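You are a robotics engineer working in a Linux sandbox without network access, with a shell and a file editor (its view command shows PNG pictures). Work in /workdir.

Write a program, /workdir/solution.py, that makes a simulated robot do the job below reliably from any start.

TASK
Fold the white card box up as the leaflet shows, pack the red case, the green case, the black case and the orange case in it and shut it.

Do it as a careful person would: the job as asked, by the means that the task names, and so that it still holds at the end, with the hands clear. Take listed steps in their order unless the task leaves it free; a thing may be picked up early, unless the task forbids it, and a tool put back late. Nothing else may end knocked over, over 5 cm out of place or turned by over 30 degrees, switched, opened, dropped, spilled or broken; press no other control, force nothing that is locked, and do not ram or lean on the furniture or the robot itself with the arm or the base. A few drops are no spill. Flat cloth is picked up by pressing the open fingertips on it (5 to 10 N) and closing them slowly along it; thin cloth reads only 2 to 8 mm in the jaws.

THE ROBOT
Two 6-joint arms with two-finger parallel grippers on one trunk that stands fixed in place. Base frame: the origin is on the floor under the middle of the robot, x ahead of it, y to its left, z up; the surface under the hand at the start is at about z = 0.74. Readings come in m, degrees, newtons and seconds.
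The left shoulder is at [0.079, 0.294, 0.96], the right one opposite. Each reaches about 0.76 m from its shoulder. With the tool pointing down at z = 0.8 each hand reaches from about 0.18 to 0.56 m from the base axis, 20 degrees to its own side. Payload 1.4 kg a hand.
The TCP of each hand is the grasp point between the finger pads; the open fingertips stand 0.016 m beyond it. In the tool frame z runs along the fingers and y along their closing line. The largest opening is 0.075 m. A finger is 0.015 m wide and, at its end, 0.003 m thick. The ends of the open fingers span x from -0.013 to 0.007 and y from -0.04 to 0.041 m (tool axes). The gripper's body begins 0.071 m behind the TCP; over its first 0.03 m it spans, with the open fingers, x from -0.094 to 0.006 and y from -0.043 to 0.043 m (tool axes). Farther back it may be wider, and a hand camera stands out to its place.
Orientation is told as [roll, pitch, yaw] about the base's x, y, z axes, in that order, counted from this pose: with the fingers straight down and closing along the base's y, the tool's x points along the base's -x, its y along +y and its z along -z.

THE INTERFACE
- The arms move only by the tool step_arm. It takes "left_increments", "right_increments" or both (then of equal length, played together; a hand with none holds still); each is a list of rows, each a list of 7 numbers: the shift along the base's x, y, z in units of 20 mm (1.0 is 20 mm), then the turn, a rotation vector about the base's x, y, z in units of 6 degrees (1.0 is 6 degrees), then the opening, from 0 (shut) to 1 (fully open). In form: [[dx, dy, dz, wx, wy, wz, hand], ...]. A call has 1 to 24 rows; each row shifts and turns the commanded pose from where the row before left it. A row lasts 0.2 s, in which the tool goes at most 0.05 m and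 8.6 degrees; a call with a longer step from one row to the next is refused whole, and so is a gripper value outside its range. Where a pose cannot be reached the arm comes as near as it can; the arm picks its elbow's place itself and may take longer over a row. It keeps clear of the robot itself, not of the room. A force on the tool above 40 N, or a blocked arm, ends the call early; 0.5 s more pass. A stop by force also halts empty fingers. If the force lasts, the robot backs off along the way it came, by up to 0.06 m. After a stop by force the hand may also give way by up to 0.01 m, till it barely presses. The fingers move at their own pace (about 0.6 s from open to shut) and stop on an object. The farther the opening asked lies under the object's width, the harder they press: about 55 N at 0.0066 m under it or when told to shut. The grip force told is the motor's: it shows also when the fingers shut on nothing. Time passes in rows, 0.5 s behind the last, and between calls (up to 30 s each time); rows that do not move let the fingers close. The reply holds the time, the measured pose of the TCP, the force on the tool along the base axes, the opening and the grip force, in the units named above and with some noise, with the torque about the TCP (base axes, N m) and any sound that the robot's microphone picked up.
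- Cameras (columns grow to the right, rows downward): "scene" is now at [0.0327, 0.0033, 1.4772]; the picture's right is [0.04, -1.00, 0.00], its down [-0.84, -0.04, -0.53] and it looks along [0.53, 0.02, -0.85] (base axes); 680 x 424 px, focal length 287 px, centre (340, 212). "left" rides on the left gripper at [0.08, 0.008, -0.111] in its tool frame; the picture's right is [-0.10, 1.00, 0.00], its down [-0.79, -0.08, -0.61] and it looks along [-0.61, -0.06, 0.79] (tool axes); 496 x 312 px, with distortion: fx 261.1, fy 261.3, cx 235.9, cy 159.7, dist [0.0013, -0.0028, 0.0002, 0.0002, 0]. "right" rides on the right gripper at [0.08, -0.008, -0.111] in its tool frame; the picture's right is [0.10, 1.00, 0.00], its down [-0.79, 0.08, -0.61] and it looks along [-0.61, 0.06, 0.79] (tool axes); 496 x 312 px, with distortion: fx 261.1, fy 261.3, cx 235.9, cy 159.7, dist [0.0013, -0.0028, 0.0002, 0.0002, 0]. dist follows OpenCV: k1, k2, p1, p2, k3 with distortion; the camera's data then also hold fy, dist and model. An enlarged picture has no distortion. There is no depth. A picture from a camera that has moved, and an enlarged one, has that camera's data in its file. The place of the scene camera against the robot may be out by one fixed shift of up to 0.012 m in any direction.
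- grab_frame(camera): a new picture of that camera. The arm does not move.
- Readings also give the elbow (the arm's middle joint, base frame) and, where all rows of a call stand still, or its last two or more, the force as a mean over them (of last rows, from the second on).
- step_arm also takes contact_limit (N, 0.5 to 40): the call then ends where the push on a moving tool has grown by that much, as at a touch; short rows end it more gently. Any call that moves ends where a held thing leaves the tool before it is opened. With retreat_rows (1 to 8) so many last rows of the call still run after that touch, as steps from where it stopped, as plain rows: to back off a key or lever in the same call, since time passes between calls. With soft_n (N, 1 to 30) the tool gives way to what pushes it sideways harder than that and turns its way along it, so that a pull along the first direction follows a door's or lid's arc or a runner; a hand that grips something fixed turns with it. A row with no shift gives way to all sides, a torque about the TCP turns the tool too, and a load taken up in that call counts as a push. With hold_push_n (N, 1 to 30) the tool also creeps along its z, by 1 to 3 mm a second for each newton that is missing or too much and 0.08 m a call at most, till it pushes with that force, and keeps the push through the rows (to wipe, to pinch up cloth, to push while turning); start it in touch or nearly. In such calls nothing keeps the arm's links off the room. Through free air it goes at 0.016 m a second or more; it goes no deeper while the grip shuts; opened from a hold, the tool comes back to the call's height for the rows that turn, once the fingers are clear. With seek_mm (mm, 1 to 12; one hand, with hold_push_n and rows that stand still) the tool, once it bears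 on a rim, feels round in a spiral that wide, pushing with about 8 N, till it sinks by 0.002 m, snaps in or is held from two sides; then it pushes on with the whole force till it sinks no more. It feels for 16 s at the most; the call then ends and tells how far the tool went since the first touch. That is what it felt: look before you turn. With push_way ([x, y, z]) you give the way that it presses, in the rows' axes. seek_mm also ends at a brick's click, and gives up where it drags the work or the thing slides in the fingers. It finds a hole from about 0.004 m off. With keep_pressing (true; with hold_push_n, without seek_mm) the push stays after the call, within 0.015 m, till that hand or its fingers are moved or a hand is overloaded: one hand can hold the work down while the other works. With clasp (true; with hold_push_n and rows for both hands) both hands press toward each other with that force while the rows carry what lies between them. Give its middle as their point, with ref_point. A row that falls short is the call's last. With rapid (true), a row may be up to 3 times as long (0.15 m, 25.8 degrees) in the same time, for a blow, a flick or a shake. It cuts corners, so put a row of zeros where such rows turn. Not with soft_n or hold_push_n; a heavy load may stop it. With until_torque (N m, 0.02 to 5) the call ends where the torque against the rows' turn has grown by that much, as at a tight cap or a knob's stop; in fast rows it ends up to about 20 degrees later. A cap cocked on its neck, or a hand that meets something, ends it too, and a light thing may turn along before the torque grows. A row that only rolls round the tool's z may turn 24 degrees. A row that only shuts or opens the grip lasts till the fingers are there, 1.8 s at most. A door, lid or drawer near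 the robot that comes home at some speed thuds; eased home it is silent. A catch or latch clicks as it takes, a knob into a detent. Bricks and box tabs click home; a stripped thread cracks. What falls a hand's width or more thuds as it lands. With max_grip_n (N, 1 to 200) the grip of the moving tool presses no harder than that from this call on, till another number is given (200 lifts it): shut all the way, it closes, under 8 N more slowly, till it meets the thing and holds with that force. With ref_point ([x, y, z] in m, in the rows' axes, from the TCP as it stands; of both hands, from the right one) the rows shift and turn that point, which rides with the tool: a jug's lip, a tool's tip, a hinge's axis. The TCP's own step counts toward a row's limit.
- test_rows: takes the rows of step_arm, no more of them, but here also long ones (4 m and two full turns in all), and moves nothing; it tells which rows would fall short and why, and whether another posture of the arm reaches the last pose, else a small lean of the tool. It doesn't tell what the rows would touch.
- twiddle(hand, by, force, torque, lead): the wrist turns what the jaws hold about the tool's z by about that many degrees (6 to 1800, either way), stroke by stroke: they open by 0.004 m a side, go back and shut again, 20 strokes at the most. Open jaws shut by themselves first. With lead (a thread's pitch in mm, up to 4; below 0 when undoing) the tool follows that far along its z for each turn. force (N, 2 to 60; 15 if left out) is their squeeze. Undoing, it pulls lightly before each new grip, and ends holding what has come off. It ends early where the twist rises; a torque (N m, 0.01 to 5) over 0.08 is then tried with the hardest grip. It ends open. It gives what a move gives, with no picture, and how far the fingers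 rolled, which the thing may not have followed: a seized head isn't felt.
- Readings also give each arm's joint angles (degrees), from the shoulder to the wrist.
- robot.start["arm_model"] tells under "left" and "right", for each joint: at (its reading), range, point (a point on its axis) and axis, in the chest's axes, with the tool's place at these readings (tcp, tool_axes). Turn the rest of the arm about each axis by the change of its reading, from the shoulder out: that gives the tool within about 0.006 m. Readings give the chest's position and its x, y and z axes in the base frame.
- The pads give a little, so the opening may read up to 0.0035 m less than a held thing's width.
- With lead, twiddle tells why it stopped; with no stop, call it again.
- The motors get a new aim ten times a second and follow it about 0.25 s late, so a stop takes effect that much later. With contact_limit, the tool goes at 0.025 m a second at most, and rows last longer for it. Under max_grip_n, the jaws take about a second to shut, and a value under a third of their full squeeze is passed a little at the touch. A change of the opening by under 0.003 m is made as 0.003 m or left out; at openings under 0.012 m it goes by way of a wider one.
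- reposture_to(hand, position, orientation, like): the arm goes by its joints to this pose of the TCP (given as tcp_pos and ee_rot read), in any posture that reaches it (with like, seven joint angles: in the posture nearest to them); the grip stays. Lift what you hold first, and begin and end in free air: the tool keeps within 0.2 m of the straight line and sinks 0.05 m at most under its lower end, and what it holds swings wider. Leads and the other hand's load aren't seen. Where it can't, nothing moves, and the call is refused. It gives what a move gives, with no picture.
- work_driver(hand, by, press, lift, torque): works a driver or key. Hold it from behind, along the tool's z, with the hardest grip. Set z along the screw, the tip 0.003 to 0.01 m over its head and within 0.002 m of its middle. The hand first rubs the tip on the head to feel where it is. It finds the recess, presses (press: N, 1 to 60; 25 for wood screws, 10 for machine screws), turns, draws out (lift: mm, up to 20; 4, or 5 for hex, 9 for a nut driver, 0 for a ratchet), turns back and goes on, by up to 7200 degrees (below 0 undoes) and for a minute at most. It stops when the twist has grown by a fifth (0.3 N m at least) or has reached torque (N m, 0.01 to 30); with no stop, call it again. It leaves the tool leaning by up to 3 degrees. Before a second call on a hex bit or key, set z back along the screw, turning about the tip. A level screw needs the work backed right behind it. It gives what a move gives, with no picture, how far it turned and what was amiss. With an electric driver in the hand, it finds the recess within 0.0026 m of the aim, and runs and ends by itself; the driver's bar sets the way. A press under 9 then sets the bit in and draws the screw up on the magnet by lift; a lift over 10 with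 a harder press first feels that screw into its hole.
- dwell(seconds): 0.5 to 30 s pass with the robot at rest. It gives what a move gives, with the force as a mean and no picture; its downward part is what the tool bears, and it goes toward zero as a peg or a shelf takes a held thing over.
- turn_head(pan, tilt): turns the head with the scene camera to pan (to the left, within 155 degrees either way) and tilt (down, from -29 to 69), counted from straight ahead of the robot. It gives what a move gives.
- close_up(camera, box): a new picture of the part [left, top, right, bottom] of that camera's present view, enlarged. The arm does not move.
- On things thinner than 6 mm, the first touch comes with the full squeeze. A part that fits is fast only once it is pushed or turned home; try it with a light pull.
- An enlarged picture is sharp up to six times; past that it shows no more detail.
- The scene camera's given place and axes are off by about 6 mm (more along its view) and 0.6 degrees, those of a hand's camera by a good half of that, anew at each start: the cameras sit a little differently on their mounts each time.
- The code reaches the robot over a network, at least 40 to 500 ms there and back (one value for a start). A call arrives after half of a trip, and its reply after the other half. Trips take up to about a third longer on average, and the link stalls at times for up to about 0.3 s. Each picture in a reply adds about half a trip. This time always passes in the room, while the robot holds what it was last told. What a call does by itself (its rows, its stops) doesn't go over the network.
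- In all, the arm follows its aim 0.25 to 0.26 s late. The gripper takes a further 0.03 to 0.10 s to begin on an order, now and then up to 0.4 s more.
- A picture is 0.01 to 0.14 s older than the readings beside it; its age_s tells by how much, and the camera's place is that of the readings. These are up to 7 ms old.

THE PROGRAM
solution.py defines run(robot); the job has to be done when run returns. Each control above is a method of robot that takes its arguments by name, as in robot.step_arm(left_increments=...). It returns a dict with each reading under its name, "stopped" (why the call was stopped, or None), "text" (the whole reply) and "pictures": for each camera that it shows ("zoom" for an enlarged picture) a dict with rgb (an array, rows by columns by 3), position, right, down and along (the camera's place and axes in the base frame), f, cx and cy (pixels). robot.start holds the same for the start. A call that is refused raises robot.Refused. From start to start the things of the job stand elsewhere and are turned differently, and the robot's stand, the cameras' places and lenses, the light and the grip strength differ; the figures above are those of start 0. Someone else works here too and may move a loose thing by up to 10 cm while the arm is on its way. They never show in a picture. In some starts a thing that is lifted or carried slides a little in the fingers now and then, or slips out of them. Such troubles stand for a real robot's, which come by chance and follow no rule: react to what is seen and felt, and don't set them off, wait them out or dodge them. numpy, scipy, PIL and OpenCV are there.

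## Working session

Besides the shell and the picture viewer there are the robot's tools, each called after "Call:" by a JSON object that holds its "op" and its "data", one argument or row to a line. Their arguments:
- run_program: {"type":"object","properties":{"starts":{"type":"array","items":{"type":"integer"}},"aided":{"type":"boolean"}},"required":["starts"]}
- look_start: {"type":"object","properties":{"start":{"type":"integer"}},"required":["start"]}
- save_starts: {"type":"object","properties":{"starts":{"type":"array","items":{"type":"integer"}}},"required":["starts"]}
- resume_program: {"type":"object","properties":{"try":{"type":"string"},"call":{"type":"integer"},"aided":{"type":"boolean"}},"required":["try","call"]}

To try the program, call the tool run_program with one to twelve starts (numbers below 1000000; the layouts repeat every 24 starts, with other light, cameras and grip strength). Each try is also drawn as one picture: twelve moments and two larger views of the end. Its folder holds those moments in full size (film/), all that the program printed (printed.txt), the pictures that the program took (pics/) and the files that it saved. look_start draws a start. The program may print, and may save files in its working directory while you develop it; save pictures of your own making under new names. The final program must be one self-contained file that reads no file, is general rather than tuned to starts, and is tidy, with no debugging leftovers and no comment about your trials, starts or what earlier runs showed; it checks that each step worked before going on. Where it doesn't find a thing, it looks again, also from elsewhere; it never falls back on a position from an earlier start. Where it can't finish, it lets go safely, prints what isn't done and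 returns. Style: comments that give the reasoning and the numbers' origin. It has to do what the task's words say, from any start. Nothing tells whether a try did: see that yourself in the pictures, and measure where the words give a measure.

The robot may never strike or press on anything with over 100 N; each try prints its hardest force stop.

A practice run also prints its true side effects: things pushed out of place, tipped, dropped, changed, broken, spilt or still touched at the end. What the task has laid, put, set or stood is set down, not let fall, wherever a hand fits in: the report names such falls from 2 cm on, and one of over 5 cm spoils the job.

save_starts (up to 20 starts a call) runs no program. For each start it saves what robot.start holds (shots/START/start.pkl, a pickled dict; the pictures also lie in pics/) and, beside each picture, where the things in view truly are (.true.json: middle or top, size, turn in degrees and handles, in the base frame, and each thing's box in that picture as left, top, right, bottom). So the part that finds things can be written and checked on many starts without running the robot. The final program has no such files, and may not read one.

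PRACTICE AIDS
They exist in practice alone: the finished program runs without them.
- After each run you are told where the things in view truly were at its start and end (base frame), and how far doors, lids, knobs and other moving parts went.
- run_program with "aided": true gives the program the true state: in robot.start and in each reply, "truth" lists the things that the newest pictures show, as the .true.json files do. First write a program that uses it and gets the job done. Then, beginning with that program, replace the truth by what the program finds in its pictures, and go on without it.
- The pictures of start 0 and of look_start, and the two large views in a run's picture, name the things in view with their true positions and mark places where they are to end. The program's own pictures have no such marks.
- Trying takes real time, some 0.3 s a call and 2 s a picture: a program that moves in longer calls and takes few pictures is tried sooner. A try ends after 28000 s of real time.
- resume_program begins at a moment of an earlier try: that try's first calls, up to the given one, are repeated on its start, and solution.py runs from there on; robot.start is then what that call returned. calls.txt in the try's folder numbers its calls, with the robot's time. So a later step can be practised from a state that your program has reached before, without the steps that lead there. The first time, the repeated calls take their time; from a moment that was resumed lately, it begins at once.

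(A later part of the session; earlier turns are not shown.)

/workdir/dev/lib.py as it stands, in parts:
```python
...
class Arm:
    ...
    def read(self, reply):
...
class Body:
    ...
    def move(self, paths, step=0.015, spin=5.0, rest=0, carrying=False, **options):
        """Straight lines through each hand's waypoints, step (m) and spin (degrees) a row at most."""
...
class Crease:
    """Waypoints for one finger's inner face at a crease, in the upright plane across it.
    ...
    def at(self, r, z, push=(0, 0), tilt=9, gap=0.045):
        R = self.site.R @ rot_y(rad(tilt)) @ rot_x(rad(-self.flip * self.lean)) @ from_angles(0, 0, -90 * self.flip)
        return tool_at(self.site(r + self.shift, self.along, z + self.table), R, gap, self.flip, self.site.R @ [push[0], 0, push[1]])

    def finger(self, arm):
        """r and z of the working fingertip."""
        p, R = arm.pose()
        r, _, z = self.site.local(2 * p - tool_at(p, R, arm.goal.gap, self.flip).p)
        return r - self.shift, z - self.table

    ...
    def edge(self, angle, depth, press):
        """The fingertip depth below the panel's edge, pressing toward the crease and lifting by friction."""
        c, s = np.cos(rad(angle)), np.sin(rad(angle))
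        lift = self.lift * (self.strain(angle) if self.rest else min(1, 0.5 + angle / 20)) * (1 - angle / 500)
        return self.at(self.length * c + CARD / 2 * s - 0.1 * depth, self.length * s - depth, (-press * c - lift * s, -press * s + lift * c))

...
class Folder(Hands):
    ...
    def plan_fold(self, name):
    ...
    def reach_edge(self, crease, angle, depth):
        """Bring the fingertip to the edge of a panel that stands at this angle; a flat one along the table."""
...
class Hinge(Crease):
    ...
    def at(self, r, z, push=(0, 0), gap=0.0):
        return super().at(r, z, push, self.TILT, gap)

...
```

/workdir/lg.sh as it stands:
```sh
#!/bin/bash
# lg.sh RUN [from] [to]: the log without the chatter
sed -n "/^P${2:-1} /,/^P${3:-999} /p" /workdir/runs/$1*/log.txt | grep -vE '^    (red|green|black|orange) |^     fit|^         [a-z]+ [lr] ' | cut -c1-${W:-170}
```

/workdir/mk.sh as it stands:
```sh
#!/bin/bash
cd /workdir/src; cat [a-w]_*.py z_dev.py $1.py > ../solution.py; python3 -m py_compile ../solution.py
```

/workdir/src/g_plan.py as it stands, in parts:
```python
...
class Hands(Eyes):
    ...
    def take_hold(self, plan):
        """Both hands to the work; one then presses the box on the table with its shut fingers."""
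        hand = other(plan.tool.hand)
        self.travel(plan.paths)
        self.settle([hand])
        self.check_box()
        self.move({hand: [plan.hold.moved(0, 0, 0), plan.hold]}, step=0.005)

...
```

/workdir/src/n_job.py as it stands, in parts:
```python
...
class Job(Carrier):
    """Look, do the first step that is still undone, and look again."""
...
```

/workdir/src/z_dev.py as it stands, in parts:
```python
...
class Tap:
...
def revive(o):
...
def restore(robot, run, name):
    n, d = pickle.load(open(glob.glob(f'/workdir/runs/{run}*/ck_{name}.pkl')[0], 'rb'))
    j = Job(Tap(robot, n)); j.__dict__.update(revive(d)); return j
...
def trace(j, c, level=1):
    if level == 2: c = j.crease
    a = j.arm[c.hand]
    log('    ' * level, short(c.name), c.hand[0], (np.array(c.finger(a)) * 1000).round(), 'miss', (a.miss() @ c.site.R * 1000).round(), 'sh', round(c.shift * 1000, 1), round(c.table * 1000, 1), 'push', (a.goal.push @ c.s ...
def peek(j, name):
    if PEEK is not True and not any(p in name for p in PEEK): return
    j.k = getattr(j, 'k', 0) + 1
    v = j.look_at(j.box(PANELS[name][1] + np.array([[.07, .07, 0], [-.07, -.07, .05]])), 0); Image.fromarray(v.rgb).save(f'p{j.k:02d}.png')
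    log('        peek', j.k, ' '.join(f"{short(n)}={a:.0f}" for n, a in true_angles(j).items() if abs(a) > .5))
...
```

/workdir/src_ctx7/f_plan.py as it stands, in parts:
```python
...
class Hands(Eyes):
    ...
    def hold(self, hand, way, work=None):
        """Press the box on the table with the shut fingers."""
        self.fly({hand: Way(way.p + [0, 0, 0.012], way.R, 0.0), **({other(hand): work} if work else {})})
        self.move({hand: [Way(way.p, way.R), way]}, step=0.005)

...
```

```bash
cd /workdir && ./lg.sh 085 11 16; for r in 031 032 033 034 035; do echo == $r; ls runs/${r}_start11 | head -20 | tr '\n' ' '; cat runs/${r}_start11/printed.txt | cut -c1-170 | head -40; done
```

```text
P11 call 324 t 500 cpu 29: ['wall top'] 0
  plan 0.0216 right {'flip': -1, 'lean': 24}
  carry right (0.3750, 0.0200, 90.0) 13
  check 0.04
 s13 (0.3805, 0.0184, 89.4) [ 0.5 -0.6  0.4] [0.2  0.13] ls=69 lfe=91 lbe=90 rs=69 rfe=86 rbe=90
P12 call 338 t 533 cpu 31: ['wall top'] 0
  plan 0.0219 right {'flip': -1, 'lean': 24}
  check 0.22
     fw r [91. -0.] miss [ 1. -4. -1.] sh 0.0 -0.8 push [-8.3 -2. ] gap 45.0
     fw r [89. 17.] miss [ 1. -4. -2.] sh 0.0 -0.8 push [-8.6  0.5] gap 45.0
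     fw r [86. 27.] miss [ 0. -3. -1.] sh 0.0 -0.8 push [-8.6 -0.4] gap 45.4
     fw r [53. 41.] miss [-29.  -1.   7.] sh 0.0 -0.8 push [-8.4 -1.3] gap 44.6
!! Trying again: the finger slipped off the front wall
 s14 (0.3798, 0.0186, 89.2) [-1.2 -0.4  0.2] [0.21 0.09] fw=4 ls=70 lfe=90 lbe=90 rs=68 rfe=86 rbe=90
P13 call 362 t 570 cpu 34: ['wall top'] 1
  plan 0.0219 right {'flip': -1, 'lean': 24}
  check 0.23
     fw r [91. -0.] miss [ 1. -5. -0.] sh 0.0 -1.1 push [-8.3 -2. ] gap 44.6
     fw r [90. 17.] miss [ 1. -4. -2.] sh 0.0 -1.1 push [-8.6  0.5] gap 44.6
     fw r [87. 26.] miss [ 1. -4. -2.] sh 0.0 -1.1 push [-8.6 -0.4] gap 44.6
     fw r [83. 35.] miss [ 0. -4. -2.] sh 0.0 -1.1 push [-8.4 -1.3] gap 44.6
     fw r [36. 53.] miss [-42.  -3.  11.] sh 0.0 -1.1 push [-8.2 -2.2] gap 43.9
!! Trying again: the finger slipped off the front wall
 s15 (0.3800, 0.0186, 89.2) [-1.  -0.4  0.2] [0.21 0.09] fw=3 iw=2 ls=70 lfe=90 lbe=90 rs=69 rfe=86 rbe=90
P14 call 388 t 611 cpu 36: ['wall top'] 2
  plan 0.0218 right {'flip': -1, 'lean': 24}
  check 0.23
     fw r [90. -0.] miss [ 0. -3. -0.] sh 0.0 -0.9 push [-8.3 -2. ] gap 46.4
     fw r [88. 17.] miss [-0. -2. -2.] sh 0.0 -0.9 push [-8.6  0.5] gap 46.4
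     fw r [86. 26.] miss [-0. -2. -2.] sh 0.0 -0.9 push [-8.6 -0.4] gap 46.4
     fw r [82. 35.] miss [-1. -2. -1.] sh 0.0 -0.9 push [-8.4 -1.3] gap 46.4
     fw r [33. 54.] miss [-45.   3.  12.] sh 0.0 -0.9 push [-8.2 -2.2] gap 46.1
!! Trying again: the finger slipped off the front wall
 s16 (0.3800, 0.0189, 89.3) [-1.  -1.1 -0.7] [0.22 0.08] fw=4 iw=2 ls=70 lfe=90 lbe=90 rs=68 rfe=86 rbe=90
P15 call 411 t 648 cpu 39: ['wall top'] 3
  plan 0.0218 right {'flip': -1, 'lean': 24}
  check 0.22
     fw r [90.  0.] miss [ 0. -2.  0.] sh 0.0 -1.0 push [-8.3 -2. ] gap 45.7
     fw r [89. 17.] miss [ 1. -2. -2.] sh 0.0 -1.0 push [-8.6  0.5] gap 45.7
     fw r [86. 27.] miss [-0. -2. -1.] sh 0.0 -1.0 push [-8.6 -0.4] gap 45.7
     fw r [83. 34.] miss [ 0. -2. -3.] sh 0.0 -1.0 push [-8.4 -1.3] gap 45.7
     fw r [35. 54.] miss [-43.   2.  12.] sh 0.0 -1.0 push [-8.2 -2.2] gap 45.0
!! Trying again: the finger slipped off the front wall
 s17 (0.3800, 0.0192, 89.3) [-1.  -0.8 -0.7] [0.21 0.09] fw=3 iw=2 ls=70 lfe=90 lbe=90 rs=68 rfe=86 rbe=90
P16 call 434 t 684 cpu 41: ['wall top'] 4
== 031
a.pkl a.png b.pkl b.png c.pkl c.png calls.txt ck_B.pkl ck_raised.pkl d.pkl d.png film.png p01.png p02.png p03.png p04.png p05.png p06.png p07.png p08.png > a 0 (0.4131, -0.0182, -3.7 deg) 0 ls=75 lfe=72 rs=68 rfe=72 rbe=72 lbe=72
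green 0.01 (0.3300, 0.3600, 0.0 deg)
    l [-95. 184.   3.] miss [-2.  1. -3.] push [0. 0. 0.] load [-0.2 -0.  -2. ] 37.4
    l [-109.  375.   20.] miss [-2.  3. -1.] push [0. 0. 0.] load [-0.2  0.4 -0.4] 37.4
red 0.01 (0.4100, 0.3600, 0.0 deg)
    l [-53. 271.   6.] miss [-0. -0. -0.] push [0. 0. 0.] load [-0.1 -0.1 -0. ] 37.4
    l [-27. 378.  22.] miss [0. 1. 1.] push [0. 0. 0.] load [-0.   0.1  0.3] 37.4
black 0.01 (0.2800, -0.2650, 0.0 deg)
    r [ -28. -186.    4.] miss [-2. -1. -2.] push [0. 0. 0.] load [ 0.3 -0.3 -1.5] 37.1
    r [-118. -255.   22.] miss [-1. -1.  1.] push [0. 0. 0.] load [-0.1 -0.2  0.8] 37.1
0.01 right [ 0.   -0.09  0.02] [ 0.  0. -1.]
    r [ -0. -82.  19.] miss [-0.  5. -2.] push [0. 0. 0.] load [-0.2  1.  -1.2] 2.5
    r [43. 21. 21.] miss [ 1.  0. -0.] push [0. 0. 0.] load [ 0.2  0.1 -1.3] 2.5
> b 393 (0.3671, -0.0012, 88.3 deg) 0 ls=75 lfe=72 rs=68 rfe=72 rbe=72 lbe=72 lw=1
CK B 197 393.2
front wall 0.02849491537727644 right -1 0
  pry 6.872 -1.2396064775761495 [91.22  0.42] [ 7.27 -0.08  3.08]
      [88.76 21.12] 13.56927385459609 [ 7.21  0.11 -0.64]
      [81.19 40.47] 26.721620008858455 [7.11 0.05 1.  ]
      [36.5  59.55] 41.428038977747555 [ 0.77  0.05 -0.7 ]
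> c 418 (0.3667, -0.0010, 88.2 deg) 0 ls=73 lfe=74 rs=69 rfe=77 rbe=80 fw=1 lbe=81 lw=1
    r [-121.    1.   41.] miss [-1.  1. -1.] push [ 3.4 -0.   0.7] load [-3.5  0.  -1.8] 44.6
    r [-57.   1.  89.] miss [-1.  1. -1.] push [ 2.  -0.  -0.3] load [-2.1  0.1  0. ] 44.6
    r [-43.   1.  91.] miss [ 0.  1. -0.] push [ 1.9 -0.   0.1] load [-1.9  0.2 -0.2] 44.6
> d 434 (0.3667, -0.0010, 88.2 deg) 0 ls=70 lfe=74 rs=67 rfe=77 rbe=80 fw=38 wt=1 iw=1 lbe=81 lw=1
CK raised 217 433.6
    r [-66.  -0.  75.] miss [ 4. -0.  1.] push [ 2.2 -0.  -0.7] load [-1.8  0.1  1.3] 9.7
         1 fw=90 wt=5 iw=4 bw=0 ls=70 lfe=91 lbe=81 rs=65 rfe=91 rbe=80
    r [-54.  -0.  73.] miss [ 8. -0. -0.] push [ 4.8 -0.  -1.3] load [-3.3  0.3 -0.3] 13.3
    r [-54.  -0.  73.] miss [ 8. -0.  0.] push [ 3.6 -0.2 -0.5] load [-1.9  0.4 -1.3] 13.3
         2 fw=97 wt=9 iw=7 bw=0 ls=69 lfe=112 lbe=81 rs=65 rfe=107 rbe=80
    r [-56.  -1.  69.] miss [-3. -1.  2.] push [ 1.4 -0.3 -1.6] load [-2.1  0.1  3. ] 20.2
    r [-55.  -1.  68.] miss [-2. -1.  1.] push [ 2.  -0.1 -2.4] load [-2.6  0.   3.1] 20.2
         3 fw=99 wt=10 iw=8 bw=0 ls=66 lfe=116 lbe=81 rs=64 rfe=112 rbe=80
    r [-64.   1.  55.] miss [-14.   1.  -1.] push [ 0.7 -0.  -4.3] load [-2.7 -0.3  4.9] 32.0
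    r [-61.   1.  54.] miss [-11.   1.  -2.] push [ 2.3  0.2 -4.8] load [-4.2 -0.4  5.7] 32.0
         4 fw=108 wt=8 iw=5 bw=0 ls=63 lfe=145 lbe=81 rs=60 rfe=140 rbe=80
    r [-61.   2.  52.] miss [-10.   2.   7.] push [ 1.6  0.4 -5.1] load [-3.3 -0.5  9.6] 43.9
    r [-57.   2.  50.] miss [-6.  2.  5.] push [ 2.9  0.5 -7.8] load [-4.2 -0.4 11.5] 43.9
         5 fw=117 wt=15 iw=8 bw=0 ls=54 lfe=157 lbe=81 rs=54 rfe=157 rbe=80
== 032
c.pkl c.png calls.txt film.png p01.png printed.txt solution.py -0.003797035372114328
  pry 8.264 -1.3600949775079973 [92.41  0.4 ] [ 8.83 -0.2   2.78]
      12 [91.15 17.87] 11 [ 9.01 -0.11 -0.41]
      18 [88.8  25.59] 17 [ 8.86 -0.09  0.01]
      24 [85.47 33.95] 22 [ 8.47 -0.08  0.28]
      30 [80.85 42.33] 28 [ 8.63 -0.25  2.36]
> c 419 (0.3715, -0.0018, 88.7 deg) 0 ls=73 lfe=74 rs=88 rfe=77 rbe=72 fw=1 wt=1 iw=1 lbe=81 lw=1
    r [-119.    1.   42.] miss [-3.  1. -2.] push [ 3.4 -0.   0.4] load [-3.7  0.  -1. ] 44.6
    r [-63.  -0.  78.] miss [-5. -0. -1.] push [ 2.1 -0.  -0.3] load [-3.  -0.2  0.2] 44.6
    r [-76.  -0.  44.] miss [-5. -0. -1.] push [0. 0. 0.] load [-0.7 -0.3 -0.7] 2.5
         1 fw=70 wt=8 iw=5 bw=0 ls=70 lfe=81 lbe=81 rs=88 rfe=88 rbe=73
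Traceback (most recent call last):
  File "solution.py", line 1170, in run
    j.kink(c); cheat(j, 'd'); c.put(j.box)
    ~~~~~~^^^
  File "solution.py", line 1055, in kink
    self.move({hand: [held(60, -12), held(40, -25), held(20, -33, 0, (0, -1))]}, step=0.004, spin=3.0, rest=1)
    ~~~~~~~~~^^^^^^^^^^^^^^^^^^^^^^^^^^^^^^^^^^^^^^^^^^^^^^^^^^^^^^^^^^^^^^^^^^^^^^^^^^^^^^^^^^^^^^^^^^^^^^^^^
  File "solution.py", line 260, in move
    self.send({h: [self.arm[h].row(g) for g in goals[h] + goals[h][-1:] * rest] for h in paths}, **options)
    ~~~~~~~~~^^^^^^^^^^^^^^^^^^^^^^^^^^^^^^^^^^^^^^^^^^^^^^^^^^^^^^^^^^^^^^^^^^^^^^^^^^^^^^^^^^^^^^^^^^^^^^
  File "solution.py", line 240, in send
    raise Trouble(f"a move was cut short: {reply['stopped'] or short[0]}")
<run_path>.Trouble: a move was cut short: right hand out of reach, approached as far as the arm can: row 15 (row 15: the arm would meet the other arm; short by 0.004 m an
== 033
c.pkl c.png calls.txt ck_kinked.pkl ck_wall.pkl d.pkl d.png end.pkl end.png film.png p01.png p02.png p03.png p04.png p05.png p06.png p07.png p08.png p09.png p10.png 0.023978017967515954 [0.02 0.01 0.  ] [ 0.17 -0.57 -0.8 ] [-0.98  0.   -0.21]
  pry 8.264 -1.4387576108052524 [91.72  0.57] [ 8.86 -0.09  2.54]
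      12 [90.   18.55] 12 [ 8.91  0.09 -0.16]
      18 [87.88 26.47] 17 [8.79 0.05 0.39]
      24 [84.01 34.96] 23 [ 8.74 -0.03  1.5 ]
      30 [79.83 42.19] 28 [ 8.37 -0.01  1.92]
      36 [37.98 52.43] 36 [ 1.46 -0.34 -0.82]
> c 419 (0.3667, -0.0010, 88.2 deg) 0 ls=73 lfe=74 rs=69 rfe=77 rbe=80 fw=1 iw=-1 lbe=81 lw=1
    r [-96.  -7.  49.] miss [20. -7.  5.] push [ 3.4 -0.   0.4] load [-0.2 -0.2 -0.3] 44.6
    r [-45.  -3.  81.] miss [13. -3.  3.] push [ 2.1 -0.  -0.3] load [-0.  -0.   0.5] 44.6
    r [-71.   0.  43.] miss [-0.  0. -2.] push [0. 0. 0.] load [ 0.4 -0.  -1. ] 0.0
         1 fw=0 wt=1 iw=1 bw=0 ls=73 lfe=74 lbe=81 rs=69 rfe=77 rbe=80
    r [-105.   -1.    4.] miss [ 2. -1. -3.] push [ 0.  0. -2.] load [0.3 0.  1.7] 0.0
         2 fw=-0 wt=1 iw=1 bw=0 ls=73 lfe=74 lbe=81 rs=69 rfe=77 rbe=80
         3 fw=-0 wt=1 iw=1 bw=0 ls=73 lfe=74 lbe=81 rs=69 rfe=77 rbe=80
> d 444 (0.3665, -0.0010, 88.2 deg) 0 ls=73 lfe=74 rs=69 rfe=77 rbe=80 wt=1 iw=1 lbe=81 lw=1
CK kinked 225 444.4
    r [-118.    0.   61.] miss [3. 0. 0.] push [ 0.5 -0.   0. ] load [ 0.1  0.1 -0.3] 43.9
         4 fw=-0 wt=1 iw=1 bw=0 ls=73 lfe=74 lbe=81 rs=69 rfe=77 rbe=80
    r [-93.  -2.  65.] miss [ 9. -2. -1.] push [ 1.3 -0.  -0.3] load [-0.2  0.1  0.4] 43.9
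         5 fw=-0 wt=1 iw=1 bw=0 ls=73 lfe=74 lbe=81 rs=69 rfe=77 rbe=80
    r [-69.  -3.  63.] miss [11. -3. -2.] push [ 1.7 -0.  -1.3] load [-0.1 -0.   0.2] 43.9
         6 fw=-0 wt=1 iw=1 bw=0 ls=73 lfe=74 lbe=81 rs=69 rfe=77 rbe=80
    r [-53.  -1.  51.] miss [ 8. -1. -6.] push [ 1.3 -0.  -2.8] load [ 0.2  0.2 -0.6] 43.9
         7 fw=-0 wt=1 iw=1 bw=0 ls=73 lfe=74 lbe=81 rs=69 rfe=77 rbe=80
    r [-50.  -1.  34.] miss [  2.  -1. -12.] push [ 0.5 -0.  -5. ] load [0.4 0.1 0.4] 43.9
         8 fw=-0 wt=1 iw=1 bw=0 ls=73 lfe=74 lbe=81 rs=69 rfe=77 rbe=80
    r [-53.   1.  21.] miss [ -2.   1. -14.] push [ 0.  0. -6.] load [ 0.5  0.2 -0.8] 41.0
         9 fw=-0 wt=1 iw=1 bw=0 ls=73 lfe=74 lbe=81 rs=69 rfe=77 rbe=80
    r [-54.   2.  11.] miss [ -3.   2. -15.] push [ 0.  0. -6.] load [ 0.5  0.3 -1.5] 33.8
         10 fw=-0 wt=1 iw=1 bw=0 ls=73 lfe=74 lbe=81 rs=69 rfe=77 rbe=80
    r [-54.   3.   7.] miss [ -3.   3. -13.] push [ 0.  0. -5.] load [ 0.3  0.4 -1.1] 25.9
         11 fw=-0 wt=1 iw=1 bw=0 ls=73 lfe=74 lbe=81 rs=69 rfe=77 rbe=80
    r [-57.   1.   7.] miss [ -3.   1. -11.] push [ 0.  0. -3.] load [ 0.1  0.2 -1.4] 19.1
         12 fw=-0 wt=1 iw=1 bw=0 ls=73 lfe=74 lbe=81 rs=69 rfe=77 rbe=80
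    r [-59.   0.   8.] miss [-2.  0. -8.] push [ 0.  0. -2.] load [ 0.1  0.1 -0.8] 14.0
         13 fw=-0 wt=1 iw=1 bw=0 ls=73 lfe=74 lbe=81 rs=69 rfe=77 rbe=80
    r [-60.   0.  10.] miss [-2.  0. -7.] push [ 0.  0. -2.] load [ 0.1  0.  -0.5] 4.7
         14 fw=-0 wt=1 iw=1 bw=0 ls=73 lfe=74 lbe=81 rs=69 rfe=77 rbe=80
    r [-58.  -1.  14.] miss [-0. -1. -3.] push [0. 0. 0.] load [ 0.2 -0.  -1. ] 19.8
== 034
calls.txt film.png printed.txt solution.py left wing 0.027 ('left', -1, 0, array([0.18, 0.02, 0.  ]), array([-0.14,  0.58, -0.8 ]))
Traceback (most recent call last):
  File "solution.py", line 1173, in run
    j.pry(c); j.let_go(other(c.hand)); j.park(); cheat(j, name)
    ~~~~~^^^
  File "solution.py", line 879, in pry
    self.move({hand: crease.at(length, 0, (-press, -2))})
    ~~~~~~~~~^^^^^^^^^^^^^^^^^^^^^^^^^^^^^^^^^^^^^^^^^^^^
  File "solution.py", line 260, in move
    self.send({h: [self.arm[h].row(g) for g in goals[h] + goals[h][-1:] * rest] for h in paths}, **options)
    ~~~~~~~~~^^^^^^^^^^^^^^^^^^^^^^^^^^^^^^^^^^^^^^^^^^^^^^^^^^^^^^^^^^^^^^^^^^^^^^^^^^^^^^^^^^^^^^^^^^^^^^
  File "solution.py", line 240, in send
    raise Trouble(f"a move was cut short: {reply['stopped'] or short[0]}")
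<run_path>.Trouble: a move was cut short: left hand out of reach, approached as far as the arm can: row 3 (row 3: the arm would meet the other arm; short by 0.02 m and 4.
== 035
calls.txt ck_pried.pkl film.png flap.pkl flap.png left wing.pkl left wing.png p01.png p02.png p03.png p04.png p05.png p06.png p07.png p08.png printed.txt right wing.pkl right wing.png solution.py wall top.pkl left wing [np.float64(0.037), np.float64(0.038)]
     down [43.2 -1.5] [-29.2   0.7] 72.4 0.1 [ 0.3  0.8 23.3] [-2.45 -0.54 21.59]
     shut [36.1 -1.2] [-29.4   1. ] 65.5 6.6 [ 0.9  2.3 21.9] [-2.51 -0.61 22.11]
     18 [35.5  9.8] [-25.5   1.2] 61.6 9.0 [-0.2  0.  20.3] [-3.4  -0.53 23.02]
         1 bw=-0 lid=0 flap=0 ls=73 lbe=81 lw=18 rbe=80 rw=0
     35 [11.8 11.3] [-23.3   1.7] 36.4 0.0 [-0.1  1.  20.7] [-2.71 -0.95 20.86]
         2 bw=-0 lid=0 flap=0 ls=73 lbe=81 lw=6 rbe=80 rw=0
> left wing 421 (0.3581, 0.0018, 91.3 deg) 0 ls=75 lfe=72 rs=68 rfe=72 rbe=72 lbe=72 lw=5
flap [np.float64(0.038), np.float64(0.044)]
     down [42.5 -3.1] [-32.4  -0.6] 74.9 0.0 [ 0.4 -0.2 26.5] [-3.79  0.56 25.91]
     shut [37.3 -3.2] [-32.8  -0.7] 70.2 7.5 [-0.3 -1.4 26. ] [-3.7   0.5  26.65]
     18 [34.1  7.7] [-32.1  -0.1] 66.6 11.3 [ 0.6  1.5 27.3] [-5.1   0.94 25.86]
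         3 bw=-0 lid=0 flap=16 lbe=81 lw=5 rbe=80 rw=0
     35 [10.8 11.3] [-30.4   0.8] 42.5 0.0 [-1.   0.4 25.1] [-4.15  1.34 25.07]
         4 bw=-0 lid=0 flap=6 ls=73 lbe=81 lw=5 rbe=80 rw=0
> flap 445 (0.3581, 0.0278, 90.3 deg) 0 ls=75 lfe=72 rs=68 rfe=72 rbe=72 lbe=72 flap=6 lw=5
wall top [np.float64(0.01), np.float64(0.014)]
     down [54.8 -2.6] [-17.9   0.1] 72.7 0.1 [ 0.5  0.3 28.7] [-3.78 -0.8  26.25]
     shut [47.5 -1.7] [-19.4   1.4] 67.0 12.2 [-0.3  0.8 25.7] [-3.61 -0.64 28.25]
     18 [47.  13.8] [-16.    1.9] 64.1 11.7 [-2.  -1.5 27.4] [-4.42 -1.07 27.43]
         5 fw=-0 wt=10 iw=10 bw=-0 ls=73 lfe=74 lbe=80 rs=68 rfe=77 rbe=79
     45 [38.5 36.1] [-10.5   6.4] 57.2 7.7 [-1.6 -1.4 28.2] [-1.41 -1.56 25.6 ]
         6 fw=-0 wt=18 iw=30 bw=-0 ls=73 lfe=74 lbe=80 rs=68 rfe=77 rbe=79
> wall top 472 (0.3581, 0.0278, 90.3 deg) 0 ls=75 lfe=72 rs=68 rfe=72 rbe=72 lbe=72 flap=6 lw=5
right wing [np.float64(0.034), np.float64(0.036)]
     down [37.4 -4.6] [-37.3  -0.1] 74.9 0.0 [-2.6  1.  21.7] [-2.26  0.04 21.56]
     shut [29.4 -3.7] [-36.4   0.3] 65.9 12.1 [ 1.4  0.7 20. ] [-2.28  0.02 20.91]
     18 [29.3  6.2] [-35.6  -0.3] 65.2 6.9 [ 1.  -0.2 19.8] [-3.13 -0.16 19.78]
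         7 bw=-0 lid=0 flap=6 lbe=80 lw=5 rs=68 rbe=79 rw=17
     35 [12.1 10.9] [-33.8  -0.2] 47.2 0.1 [-0.1 -0.3 17.1] [-1.91 -0.34 18.64]
         8 bw=-0 lid=0 flap=6 lbe=80 lw=5 rs=68 rbe=79 rw=2
> right wing 497 (0.3601, 0.0288, 90.3 deg) 0 ls=75 lfe=72 rs=68 rfe=72 rbe=72 lbe=72 flap=6 lw=5
CK pried 247 497.4
```

```bash
cd /workdir && for r in 036 037 038 039 040 041 042 043 044 045 046 047 048; do echo == $r; awk '/^def run\(robot\)/{p=1} p' runs/${r}_start11/solution.py | grep -E "restore|front wall|wall top|kink" | cut -c1-170 | head -6; done; grep -l "kink" runs/*/solution.py | head -0; for f in runs/0[4-8]*/solution.py; do awk '/^def run\(robot\)/{p=1} p' $f | grep -q "kink(" && echo $f; done
```

```text
== 036
    j = restore(Roller, robot, 35, 'pried'); j.k = 0
    name = 'front wall'
    j.kink(c); cheat(j, 'd'); c.put(j.box)
    checkpoint(j, 'kinked')
== 037
    j = restore(Roller, robot, 36, 'kinked'); j.k = 0
    c = Crease(j.box,'front wall','right',-1,0)
== 038
    j = restore(Roller, robot, 36, 'kinked'); j.k = 0
    c = Crease(j.box,'front wall','right',-1,0)
== 039
    j = restore(Roller, robot, 36, 'kinked'); j.k = 0
    c = Crease(j.box,'front wall','right',-1,0)
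== 040
    j = restore(Roller, robot, 36, 'kinked'); j.k = 0
    c = Crease(j.box,'front wall','right',-1,0)
== 041
    j = restore(Roller, robot, 36, 'kinked'); j.k = 0
    c = Crease(j.box,'front wall','right',-1,0)
== 042
    j = restore(Roller, robot, 36, 'kinked'); j.k = 0
    c = Crease(j.box,'front wall','right',-1,0)
== 043
    j = restore(Roller, robot, 42, 'seated'); j.k = 0
    c = Crease(j.box,'front wall','right',-1,0)
== 044
    j = restore(Roller, robot, 42, 'seated'); j.k = 0
    c = Crease(j.box,'front wall','right',-1,0)
== 045
    j = restore(Roller, robot, 42, 'seated'); j.k = 0
    c = Crease(j.box,'front wall','right',-1,0)
== 046
    j = restore(Roller, robot, 42, 'seated'); j.k = 0
    c = Crease(j.box,'front wall','right',-1,0)
== 047
    j = restore(Roller, robot, 42, 'seated'); j.k = 0
    c = Crease(j.box,'front wall','right',-1,0)
== 048
    j = restore(Roller, robot, 47, 'shut'); j.k = 0
    j.angles.update({'front wall': 90, 'wall top': 90, 'inner wall': 90, 'left side': 90, 'right side': 90, 'left front ear': 90, 'right front ear': 90})
        j.trace('left'); j.peek('front wall')
    j.move({hand: Way(gap=0.03)}, rest=3); j.trace('right'); j.peek('front wall')
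    j.move({hand: Way(gap=0.075)}, rest=3); j.peek('front wall')
```

```bash
cd /workdir && awk '/^def run\(robot\)/{p=1} p' runs/036_start11/solution.py; head -12 runs/036_start11/printed.txt | cut -c1-170; awk '/^def run\(robot\)/{p=1} p' runs/035_start11/solution.py;  grep -n "def kink" -A22 runs/036_start11/solution.py; for r in 049 050 051 052 053 054 055; do echo == $r; awk '/^def run\(robot\)/{p=1} p' runs/${r}_start11/solution.py | cut -c1-170 | head -6; done
```

```text
def run(robot):
    j = restore(Roller, robot, 35, 'pried'); j.k = 0
    name = 'front wall'
    score, c, hold = j.plan_fold(name, [(.02, 0), (.02, .02), (.03, 0)], 90)
    j.hold(other(c.hand), hold, 16)
    j.lift(c, 5.6, 78)
    j.kink(c); cheat(j, 'd'); c.put(j.box)
    checkpoint(j, 'kinked')
    j.roll_over(c)
    j.let_go(other(c.hand)); j.park()
    cheat(j, 'end')
    checkpoint(j, 'wall')
    r [-111.    1.   43.] miss [ 2.  1. -1.] push [ 3.3 -0.   0.4] load [-2.9  0.3 -0.2] 45.4
    r [-62.   2.  79.] miss [-4.  2.  1.] push [ 2.1 -0.  -0.3] load [-2.8  0.1  1. ] 45.4
    r [-84.   2.  43.] miss [-13.   2.  -2.] push [0. 0. 0.] load [-1.8 -0.2  0.4] 2.5
         1 fw=61 wt=9 iw=14 ls=70 lfe=77 lbe=80 rs=68 rfe=77 rbe=79
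    r [-105.    2.   12.] miss [2. 2. 5.] push [ 0.  0. -2.] load [0.7 0.3 4.3] 2.5
         2 fw=8 wt=78 iw=22 ls=70 lfe=74 lbe=80 rs=68 rfe=77 rbe=79
         3 fw=25 wt=40 iw=13 ls=70 lfe=74 lbe=80 rs=68 rfe=77 rbe=79
> d 534 (0.3597, 0.0286, 90.2 deg) 0 ls=70 lfe=74 rs=68 rfe=77 rbe=79 fw=25 wt=40 iw=13 lbe=80 flap=6 lw=5
CK kinked 263 533.6
    r [-120.    3.   60.] miss [ 1.  3. -1.] push [ 0.5 -0.   0. ] load [-0.4  0.4  0.4] 43.9
         4 fw=20 wt=40 iw=12 ls=70 lfe=74 lbe=80 rs=68 rfe=77 rbe=79
    r [-93.  -2.  64.] miss [ 8. -2. -2.] push [ 1.3 -0.  -0.3] load [ 0.   0.1 -0.3] 43.9
def run(robot):
    j = restore(Roller, robot, 31, 'B'); j.k = 0
    for name, hand, flip, press, grip, top in (('left wing', 'left', -1, 22, 9, 35), ('flap', 'left', 1, 27, 12, 35), ('wall top', 'right', -1, 27, 12, 45), ('right wing', 'left', 1, 22, 9, 35)):
        c = Crease(j.box, name, hand, flip, 0, -.016 * (name == 'wall top'))
        m = [round(room(hand, c.pinch(a), j.obstacles(family(name))), 3) for a in (0, top)]
        print(name, m)
        if min(m) < 0: continue
        j.pinch_up(c, press, grip, top); j.park(); cheat(j, name)
    checkpoint(j, 'pried')
1082:    def kink(self, crease):
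1083-        """Pinch the standing wall's upper part and bend it in against the wall."""
1084-        hand = crease.hand
1085-
1086-        def pinch(wall, tilt, gap, push=(0, 0)):
1087-            r, z = 0.046 * np.cos(rad(wall)), 0.046 * np.sin(rad(wall)) + CARD / 2
1088-            return crease.at(r + max(gap, CARD) / 2, z, push, tilt, max(gap, CARD)).after(Way(gap=0)), gap
1089-
1090-        def held(wall, tilt, gap=0.0, push=(0, 0)):
1091-            way = crease.at(0.046 * np.cos(rad(wall)) + gap / 2, 0.046 * np.sin(rad(wall)) + CARD / 2, push, tilt, gap)
1092-            return way
1093-
1094-        self.move({hand: [held(78, 9, 0.02, (-1, 0)), held(78, 9, 0.02, (-1, 0)), held(78, 9, 0.0)]}, step=0.006, max_grip_n=30, rest=3)
1095-        self.trace(hand); self.peek('front wall')
1096-        self.move({hand: [held(55, -5), held(30, -12), held(8, -17, 0, (0, -2))]}, step=0.004, spin=3.0, rest=1)
1097-        self.trace(hand); self.peek('front wall')
1098-        self.move({hand: [held(20, -10), held(33, 0)]}, step=0.004, spin=3.0)
1099-        self.move({hand: held(33, 0, 0.03)}, rest=2)
1100-        self.move({hand: Way(self.arm[hand].goal.p + [0, 0, 0.06])})
1101-        self.peek('front wall')
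1102-
1103-    def roll_over(self, crease):
1104-        """Stand the wall up by its upper part, press that down over the ears and squeeze it home."""
== 049
def run(robot):
    j = restore(Pincher, robot, 48, 'wall'); j.k = 0
    for name in ('flap', 'right wing'):
        score, c = j.plan_pinch(name, 135)
        print(name, score, c.hand, c.flip, c.lean)
        j.fold_up(c, 135)
== 050
def run(robot):
    j = restore(Pincher, robot, 48, 'wall'); j.k = 0
    for name in ('flap', 'right wing'):
        score, c = j.plan_pinch(name, 135)
        print(name, score, c.hand, c.flip, c.lean)
        j.fold_up(c, 135)
== 051
def run(robot):
    j = restore(Roller, robot, 48, 'wall'); j.k = 0
    j.angles.update({'flap': 6, 'left wing': 5, 'right wing': 2})
    for name, spots in (('flap', [(.13, 0), (.13, .04), (.13, -.04)]), ('right wing', [(.135, 0.03), (.135, 0), (.17, .03)]), ('left wing', [(.135, -0.03), (.135, 0), (.1
        score, c, hold = j.plan_fold(name, spots, 135)
        print(name, score, c.hand, c.flip, c.lean, j.box.local(hold.p), hold.R[:, 2])
== 052
def run(robot):
    j = restore(Roller, robot, 48, 'wall'); j.k = 0
    j.angles.update({'flap': 6, 'left wing': 5, 'right wing': 2})
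    for name, spots in (('flap', [(.13, 0), (.13, .04), (.13, -.04)]), ('right wing', [(.135, 0.03), (.135, 0), (.17, .03)]), ('left wing', [(.135, -0.03), (.135, 0), (.1
        score, c, hold = j.plan_fold(name, spots, 135, force=22)
        print(name, score, c.hand, c.flip, c.lean, j.box.local(hold.p), hold.R[:, 2])
== 053
def run(robot):
    j = restore(Roller, robot, 48, 'wall'); j.k = 0
    j.angles.update({'flap': 6, 'left wing': 5, 'right wing': 2})
    for name, spots in (('right wing', [(.135, 0.03), (.135, 0), (.17, .03)]), ('left wing', [(.135, -0.03), (.135, 0), (.17, -.03)]), ('flap', [(.13, 0), (.13, .04), (.1
        score, c, hold = j.plan_fold(name, spots, 135, force=22)
        print(name, score, c.hand, c.flip, c.lean, j.box.local(hold.p), hold.R[:, 2])
== 054
def run(robot):
    rng = np.random.default_rng(1)
    j = Hands(robot)
    j.box = Frame(.4, 0, 0)
    j.travel({h: Way(np.array([.33, .2 * SIDE[h], .88]), DOWN) for h in HANDS})
    out = []
== 055
def run(robot):
    rng = np.random.default_rng(1)
    j = Hands(robot)
    j.box = Frame(.4, 0, 0)
    j.travel({h: Way(np.array([.33, .2 * SIDE[h], .88]), DOWN) for h in HANDS})
    out = []
```

```bash
cd /workdir && cat > src/x1.py <<'EOF'
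def run(robot):
    global PEEK
    PEEK = True
    j = restore(robot, '085_start11', 12)
    plan = j.plan_fold('front wall')
    plan.hold.push[2] = -22
    j.take_hold(plan)
    t = plan.tool
    crease = Crease(j.box, 'wall top', t.hand, t.flip, t.lean)
    hand, arm, length = crease.hand, j.arm[crease.hand], crease.length
    j.reach_edge(crease, 0, 0)
    j.move({hand: crease.at(length, 0, (-crease.press, -2))})
    j.trace(crease)
    for angle in range(12, 66, 6):
        j.move({hand: [crease.edge(angle - d, 0, crease.press) for d in ((8, 4, 0) if angle == 12 else (0,))]})
        j.trace(crease); j.peek('front wall')
        r, z = crease.finger(arm)
        if np.hypot(r, z) < length - 0.01: break
    j.move({hand: [crease.at(r, z + 0.005), crease.at(length + 0.012, z + 0.005)]})
    j.peek('front wall')
EOF
./mk.sh x1
```

```text
(no output)
```

Call:
{"op": "resume_program", "data": {
  "try": "085_start11",
  "call": 338,
  "aided": true
}}

```text
start 11: the program crashed; ended at 534 s after 0 calls; force stops 0; side effects: none; picture: runs/086_start11/film.png
truly, at the start (base frame, m): white card box middle [0.408, -0.022, 0.741], turned -95.0 degrees; red case middle [0.374, 0.252, 0.749], turned 41.0 degrees; white card box inside top [0.41, -0.022, 0.743], turned -95.0 degrees; green case middle [0.328, 0.166, 0.749], turned -9.0 degrees; black case middle [0.371, -0.205, 0.749], turned 134.0 degrees; orange case middle [0.516, -0.233, 0.749], turned -113.0 degrees; white card box left front ear middle [0.332, 0.093, 0.741], turned to -0.0 degrees (shut 90.0, open 0.0); white card box left side middle [0.417, 0.086, 0.741], turned to 0.0 degrees (shut 90.0, open 0.0); white card box wall top middle [0.3, -0.013, 0.741], turned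 to -0.0 degrees (shut 90.0, open 0.0); white card box right front ear middle [0.315, -0.123, 0.741], turned to -0.0 degrees (shut 90.0, open 0.0); white card box front wall middle [0.325, -0.015, 0.741], turned to -0.0 degrees (shut 90.0, open 0.0); white card box inner wall middle [0.276, -0.011, 0.741], turned to 0.0 degrees (shut 90.0, open 0.0); white card box right side middle [0.4, -0.13, 0.741], turned to 0.0 degrees (shut 90.0, open 0.0); white card box left back ear middle [0.499, 0.079, 0.741], turned to 0.0 degrees (shut 90.0, open 0.0); slim brass core middle [0.34, -0.33, 0.751], turned -90.0 degrees; white card box back wall middle [0.491, -0.028, 0.741], turned to -0.0 degrees (shut 90.0, open 0.0)
truly, at the end (base frame, m): white card box middle [0.38, 0.019, 0.742], turned -1.0 degrees; red case middle [0.373, 0.387, 0.749], turned 45.0 degrees; white card box inside top [0.381, 0.021, 0.743], turned -1.0 degrees; green case middle [0.489, 0.372, 0.749], turned 0.0 degrees; black case middle [0.371, -0.205, 0.749], turned 134.0 degrees; orange case middle [0.516, -0.233, 0.749], turned -113.0 degrees; stout brass core middle [0.34, -0.39, 0.751], turned -90.0 degrees; slim brass core middle [0.34, -0.33, 0.751], turned -90.0 degrees; pressure plate middle [0.325, -0.5, 0.744], turned -90.0 degrees; yellow mould half middle [0.43, -0.36, 0.748], turned -90.0 degrees; white card box lid flap middle [0.383, 0.254, 0.742], turned to 0.0 degrees (shut 90.0, open 0.0); mould clamp middle [0.46, -0.5, 0.776], turned -90.0 degrees; white card box left lid wing middle [0.284, 0.184, 0.742], turned to 0.1 degrees (shut 90.0, open 0.0); thumb nut middle [0.34, -0.615, 0.747], turned -90.0 degrees; brass sprue bush middle [0.52, -0.36, 0.762], turned -90.0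 degrees; bush block middle [0.52, -0.36, 0.75], turned -90.0 degrees
truly, parts that move: white card box left front ear turns from 90 (shut) to 0 (open) degrees: -0 at the start, -0 to 172 on the way, 89.5 at the end; white card box left side turns from 90 (shut) to 0 (open) degrees: 0 at the start, 0 to 131 on the way, 68.3 at the end; white card box wall top turns from 90 (shut) to 0 (open) degrees: -0 at the start, -0 to -0 on the way, -0 at the end; white card box right front ear turns from 90 (shut) to 0 (open) degrees: -0 at the start, -0 to 172 on the way, 84.9 at the end; white card box front wall turns from 90 (shut) to 0 (open) degrees: -0 at the start, -0 to 0.1 on the way, 0 at the end; white card box inner wall turns from 90 (shut) to 0 (open) degrees: 0 at the start, 0 to 0 on the way, -0 at the end; white card box right side turns from 90 (shut) to 0 (open) degrees: 0 at the start, 0 to 133.9 on the way, 68.3 at the end; white card box left back ear turns from 90 (shut) to 0 (open) degrees: 0 at the start, 0 to 172 on the way, 89 at the end
Traceback (most recent call last):
  File "solution.py", line 2137, in run
    j = restore(robot, '085_start11', 12)
  File "solution.py", line 2089, in restore
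    j = Job(Tap(robot, n)); j.__dict__.update(revive(d)); return j
  File "solution.py", line 1820, in __init__
    super().__init__(robot)
    ~~~~~~~~~~~~~~~~^^^^^^^
  File "solution.py", line 979, in __init__
    super().__init__(robot)
    ~~~~~~~~~~~~~~~~^^^^^^^
  File "solution.py", line 825, in __init__
    view, (p, R) = View(robot.start["pictures"][h]), self.arm[h].told
                        ~~~~~~~~~~~~~~~~~~~~~~~^^^
KeyError: 'left'
```

```bash
cd /workdir && python3 - <<'EOF'
s=open('src/z_dev.py').read()
s=s.replace("j = Job(Tap(robot, n)); j.__dict__.update(revive(d)); return j","j = Job.__new__(Job); j.robot = Tap(robot, n); j.__dict__.update(revive(d)); return j")
open('src/z_dev.py','w').write(s)
EOF
./mk.sh x1; cat src/f_eyes.py
```

```text
# ---------------------------------------------------------------- cameras and their calibration

APEX = np.array([[0.006, 0.0385, -0.0005], [0.006, -0.0385, -0.0005]])   # open fingertips in a hand picture


class Eyes(Body):
    """The body with its cameras."""

    def __init__(self, robot):
        super().__init__(robot)
        self.mount = {}
        for h in HANDS:
            view, (p, R) = View(robot.start["pictures"][h]), self.arm[h].told
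            self.mount[h] = ((view.place - p) @ R, R.T @ view.axes)
        self.scene_error = np.zeros(6)
        self.overview = None

    def look(self, camera, box=None):
        """A new picture, or an enlarged part of one, with its camera where it truly is."""
        if box is None:
            view = View(self.robot.grab_frame(camera=camera)["pictures"][camera])
        else:
            view = View(self.robot.close_up(camera=camera, box=[int(b) for b in box])["pictures"]["zoom"])
        if camera == "scene":
            view.place, view.axes = view.place + self.scene_error[:3], turn(self.scene_error[3:]) @ view.axes
            if box is None:
                self.overview = view
        else:
            p, R = self.arm[camera].pose()
            view.place, view.axes = p + R @ self.mount[camera][0], R @ self.mount[camera][1]
        return view

    def look_at(self, points, border=6):
        """An enlarged scene picture that holds these points."""
        uv = self.overview.pixel(np.atleast_2d(points))
        size = np.array(self.overview.rgb.shape[1::-1])
        middle, half = (uv.min(0) + uv.max(0)) / 2, (uv.max(0) - uv.min(0)) / 2 + border
        half = size * np.clip((half / size).max(), 1 / 12, 0.5)
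        middle = np.clip(middle, half, size - half)
        return self.look("scene", np.r_[middle - half, middle + half])

    def see_fingertips(self, hand, view, blank):
        """The directions to both open fingertips in a hand's camera, if they stand before white card."""
        expected = (APEX - self.mount[hand][0]) @ self.mount[hand][1]
        behind = blank.local(view.ground(view.place + expected @ view.axes.T, TABLE))
        if min(cv2.pointPolygonTest(OUTLINE.astype(np.float32), tuple(p[:2]), True) for p in behind) < 0.015:
            return None
        view = self.look(hand, (140, 100, 340, 225))
        expected = expected[:, :2] / expected[:, 2:]
        found = [finger_apex(view, uv) for uv in expected * view.f + view.centre]
        if any(uv is None for uv in found):
            return None
        found = (np.array(found) - view.centre) / view.f
        return found if abs(np.diff(found - expected, axis=0)).max() < 0.03 else None

    def solve_calibration(self, shots, tips, scene, fitted, blank):
        """Joint offsets, arm feet and camera mounts that fit the views of the blank; gives its true place.

        Each shot holds a hand's joint angles and the view fitted to the blank at its presumed
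        place; scene is the head's view as told, and fitted the same one fitted to the blank.
        """
        def model(h, x):
            """The offsets turn a hand by degrees, yet at mid-reach its fingertips lie within
            millimetres of their reading: the arm's foot is shifted to match."""
            q = inverse(h, np.array([0.35, 0.3 * SIDE[h], 0.85]), DOWN)
            (a, A), (b, B) = forward(h, q), forward(h, q + x[:6])
            return x[:6], x[6:9] + (a - A @ TIP) - (b - B @ TIP), self.mount[h][0] + x[9:12], turn(x[12:]) @ self.mount[h][1]

        def miss(place, axes, view, box):
            return np.r_[place - box(blank.local(view.place)), turn_vector(axes @ (box.R @ blank.R.T @ view.axes).T)]

        def misses(x):
            box, out = Frame(*x[36:]), []
            models = {h: model(h, part) for h, part in zip(HANDS, x[:30].reshape(2, 15))}
            for (h, q, view), weight in zip(shots, weights):
                offset, shift, eye, eye_axes = models[h]
                p, R = forward(h, q + offset + sag(h, q))
                out.append(weight @ miss(p + shift + R @ eye, R @ eye_axes, view, box))
            out.append(sureness(fitted.spread) @ miss(scene.place + x[30:33], turn(x[33:36]) @ scene.axes, fitted, box))
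            for h in HANDS:
                if tips[h]:
                    d = (APEX - models[h][2]) @ models[h][3]
                    out.append((d[:, :2] / d[:, 2:] - np.median(tips[h], axis=0)).ravel() / 0.002)
            return np.r_[np.concatenate(out), x[:36] / np.r_[usual, usual, np.full(3, 0.008), np.full(3, 0.01)]]

        # The usual sizes of these errors, in radians and metres.
        usual = np.r_[rad([0.4, 0.4, 0.4, 2.5, 2.5, 2.5]), 0.002, 0.002, 0.002, 0.0025, 0.0025, 0.004, np.full(3, 0.005)]
        weights = [sureness(view.spread + joint_play(h, q, view.place)) for h, q, view in shots]
        fit = least_squares(misses, np.r_[np.zeros(36), blank.x, blank.y, blank.yaw], loss="soft_l1", f_scale=2, x_scale=0.01)
        sizes = np.linalg.norm(fit.fun[:6 * len(shots)].reshape(-1, 6), axis=1)
        log('cal', sizes, {h: len(t) for h, t in tips.items()})  #dev
        if sizes.max() > 9 and len(shots) > 6:
            return self.solve_calibration(shots[:sizes.argmax()] + shots[sizes.argmax() + 1:], tips, scene, fitted, blank)
        for h, part in zip(HANDS, fit.x[:30].reshape(2, 15)):
            arm = self.arm[h]
            arm.offset, arm.shift, *self.mount[h] = model(h, part)
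            arm.goal = Way(*arm.pose(), arm.goal.gap)
            log('  ', deg(arm.offset), arm.shift * 1000, part[9:12] * 1000)  #dev
        self.scene_error = fit.x[30:36]
        log('   scene', self.scene_error[:3] * 1000, deg(self.scene_error[3:]), fit.fun[6 * len(shots):][:6])  #dev
        return Frame(*fit.x[36:])


def joint_play(hand, q, place):
    """The spread of a hand camera's pose that comes from the play of the joints."""
    points, axes, _, _ = chain(hand, q)
    play = np.c_[np.cross(axes, place - points), axes].T * rad([0.15, 0.08, 0.08, 0.1, 0.1, 0.1])
    return play @ play.T + np.diag([3e-4] * 3 + [1e-3] * 3) ** 2


def sureness(spread):
    return np.linalg.cholesky(np.linalg.inv(spread)).T
```

Call:
{"op": "resume_program", "data": {
  "try": "085_start11",
  "call": 338,
  "aided": true
}}

```text
start 11: the program ran to its end; ended at 564 s after 29 calls; force stops 0; side effects: order box is still touched; picture: runs/087_start11/film.png
truly, at the start (base frame, m): white card box middle [0.408, -0.022, 0.741], turned -95.0 degrees; red case middle [0.374, 0.252, 0.749], turned 41.0 degrees; white card box inside top [0.41, -0.022, 0.743], turned -95.0 degrees; green case middle [0.328, 0.166, 0.749], turned -9.0 degrees; black case middle [0.371, -0.205, 0.749], turned 134.0 degrees; orange case middle [0.516, -0.233, 0.749], turned -113.0 degrees; white card box left front ear middle [0.332, 0.093, 0.741], turned to -0.0 degrees (shut 90.0, open 0.0); white card box left side middle [0.417, 0.086, 0.741], turned to 0.0 degrees (shut 90.0, open 0.0); white card box wall top middle [0.3, -0.013, 0.741], turned to -0.0 degrees (shut 90.0, open 0.0); white card box right front ear middle [0.315, -0.123, 0.741], turned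 to -0.0 degrees (shut 90.0, open 0.0); white card box front wall middle [0.325, -0.015, 0.741], turned to -0.0 degrees (shut 90.0, open 0.0); white card box inner wall middle [0.276, -0.011, 0.741], turned to 0.0 degrees (shut 90.0, open 0.0); white card box right side middle [0.4, -0.13, 0.741], turned to 0.0 degrees (shut 90.0, open 0.0); white card box left back ear middle [0.499, 0.079, 0.741], turned to 0.0 degrees (shut 90.0, open 0.0); slim brass core middle [0.34, -0.33, 0.751], turned -90.0 degrees; white card box back wall middle [0.491, -0.028, 0.741], turned to -0.0 degrees (shut 90.0, open 0.0)
truly, at the end (base frame, m): white card box middle [0.381, 0.02, 0.741], turned -1.0 degrees; red case middle [0.373, 0.387, 0.749], turned 45.0 degrees; white card box inside top [0.381, 0.022, 0.743], turned -1.0 degrees; green case middle [0.489, 0.372, 0.749], turned 0.0 degrees; black case middle [0.371, -0.205, 0.749], turned 134.0 degrees; orange case middle [0.516, -0.233, 0.749], turned -113.0 degrees; white card box back wall middle [0.381, 0.104, 0.741], turned to 0.0 degrees (shut 90.0, open 0.0); white card box inner wall middle [0.379, -0.112, 0.742], turned to -0.2 degrees (shut 90.0, open 0.0); white card box wall top middle [0.38, -0.088, 0.742], turned to -0.3 degrees (shut 90.0, open 0.0); white card box left back ear middle [0.31, 0.08, 0.77], turned to 89.0 degrees (shut 90.0, open 0.0); white card box right back ear middle [0.453, 0.078, 0.77], turned to 89.6 degrees (shut 90.0, open 0.0); white card box front wall middle [0.38, -0.063, 0.742], turned to 0.5 degrees (shut 90.0, open 0.0); white card box left side middle [0.286, 0.021, 0.762], turned to 68.3 degrees (shut 90.0, open 0.0); white card box right side middle [0.475, 0.02, 0.762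], turned to 68.2 degrees (shut 90.0, open 0.0); white card box left front ear middle [0.311, -0.037, 0.771], turned to 89.5 degrees (shut 90.0, open 0.0); white card box right front ear middle [0.45, -0.041, 0.771], turned to 84.9 degrees (shut 90.0, open 0.0)
truly, parts that move: white card box left front ear turns from 90 (shut) to 0 (open) degrees: -0 at the start, -0 to 89.5 on the way, 89.5 at the end; white card box left side turns from 90 (shut) to 0 (open) degrees: 0 at the start, 0 to 68.3 on the way, 68.3 at the end; white card box wall top turns from 90 (shut) to 0 (open) degrees: -0 at the start, -0.3 to 11.7 on the way, -0.3 at the end; white card box right front ear turns from 90 (shut) to 0 (open) degrees: -0 at the start, -0 to 84.9 on the way, 84.9 at the end; white card box front wall turns from 90 (shut) to 0 (open) degrees: -0 at the start, -0 to 6 on the way, 0.5 at the end; white card box inner wall turns from 90 (shut) to 0 (open) degrees: 0 at the start, -0.2 to 10.9 on the way, -0.2 at the end; white card box right side turns from 90 (shut) to 0 (open) degrees: 0 at the start, 0 to 68.2 on the way, 68.2 at the end; white card box left back ear turns from 90 (shut) to 0 (open) degrees: 0 at the start, 0 to 89 on the way, 89 at the end
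```

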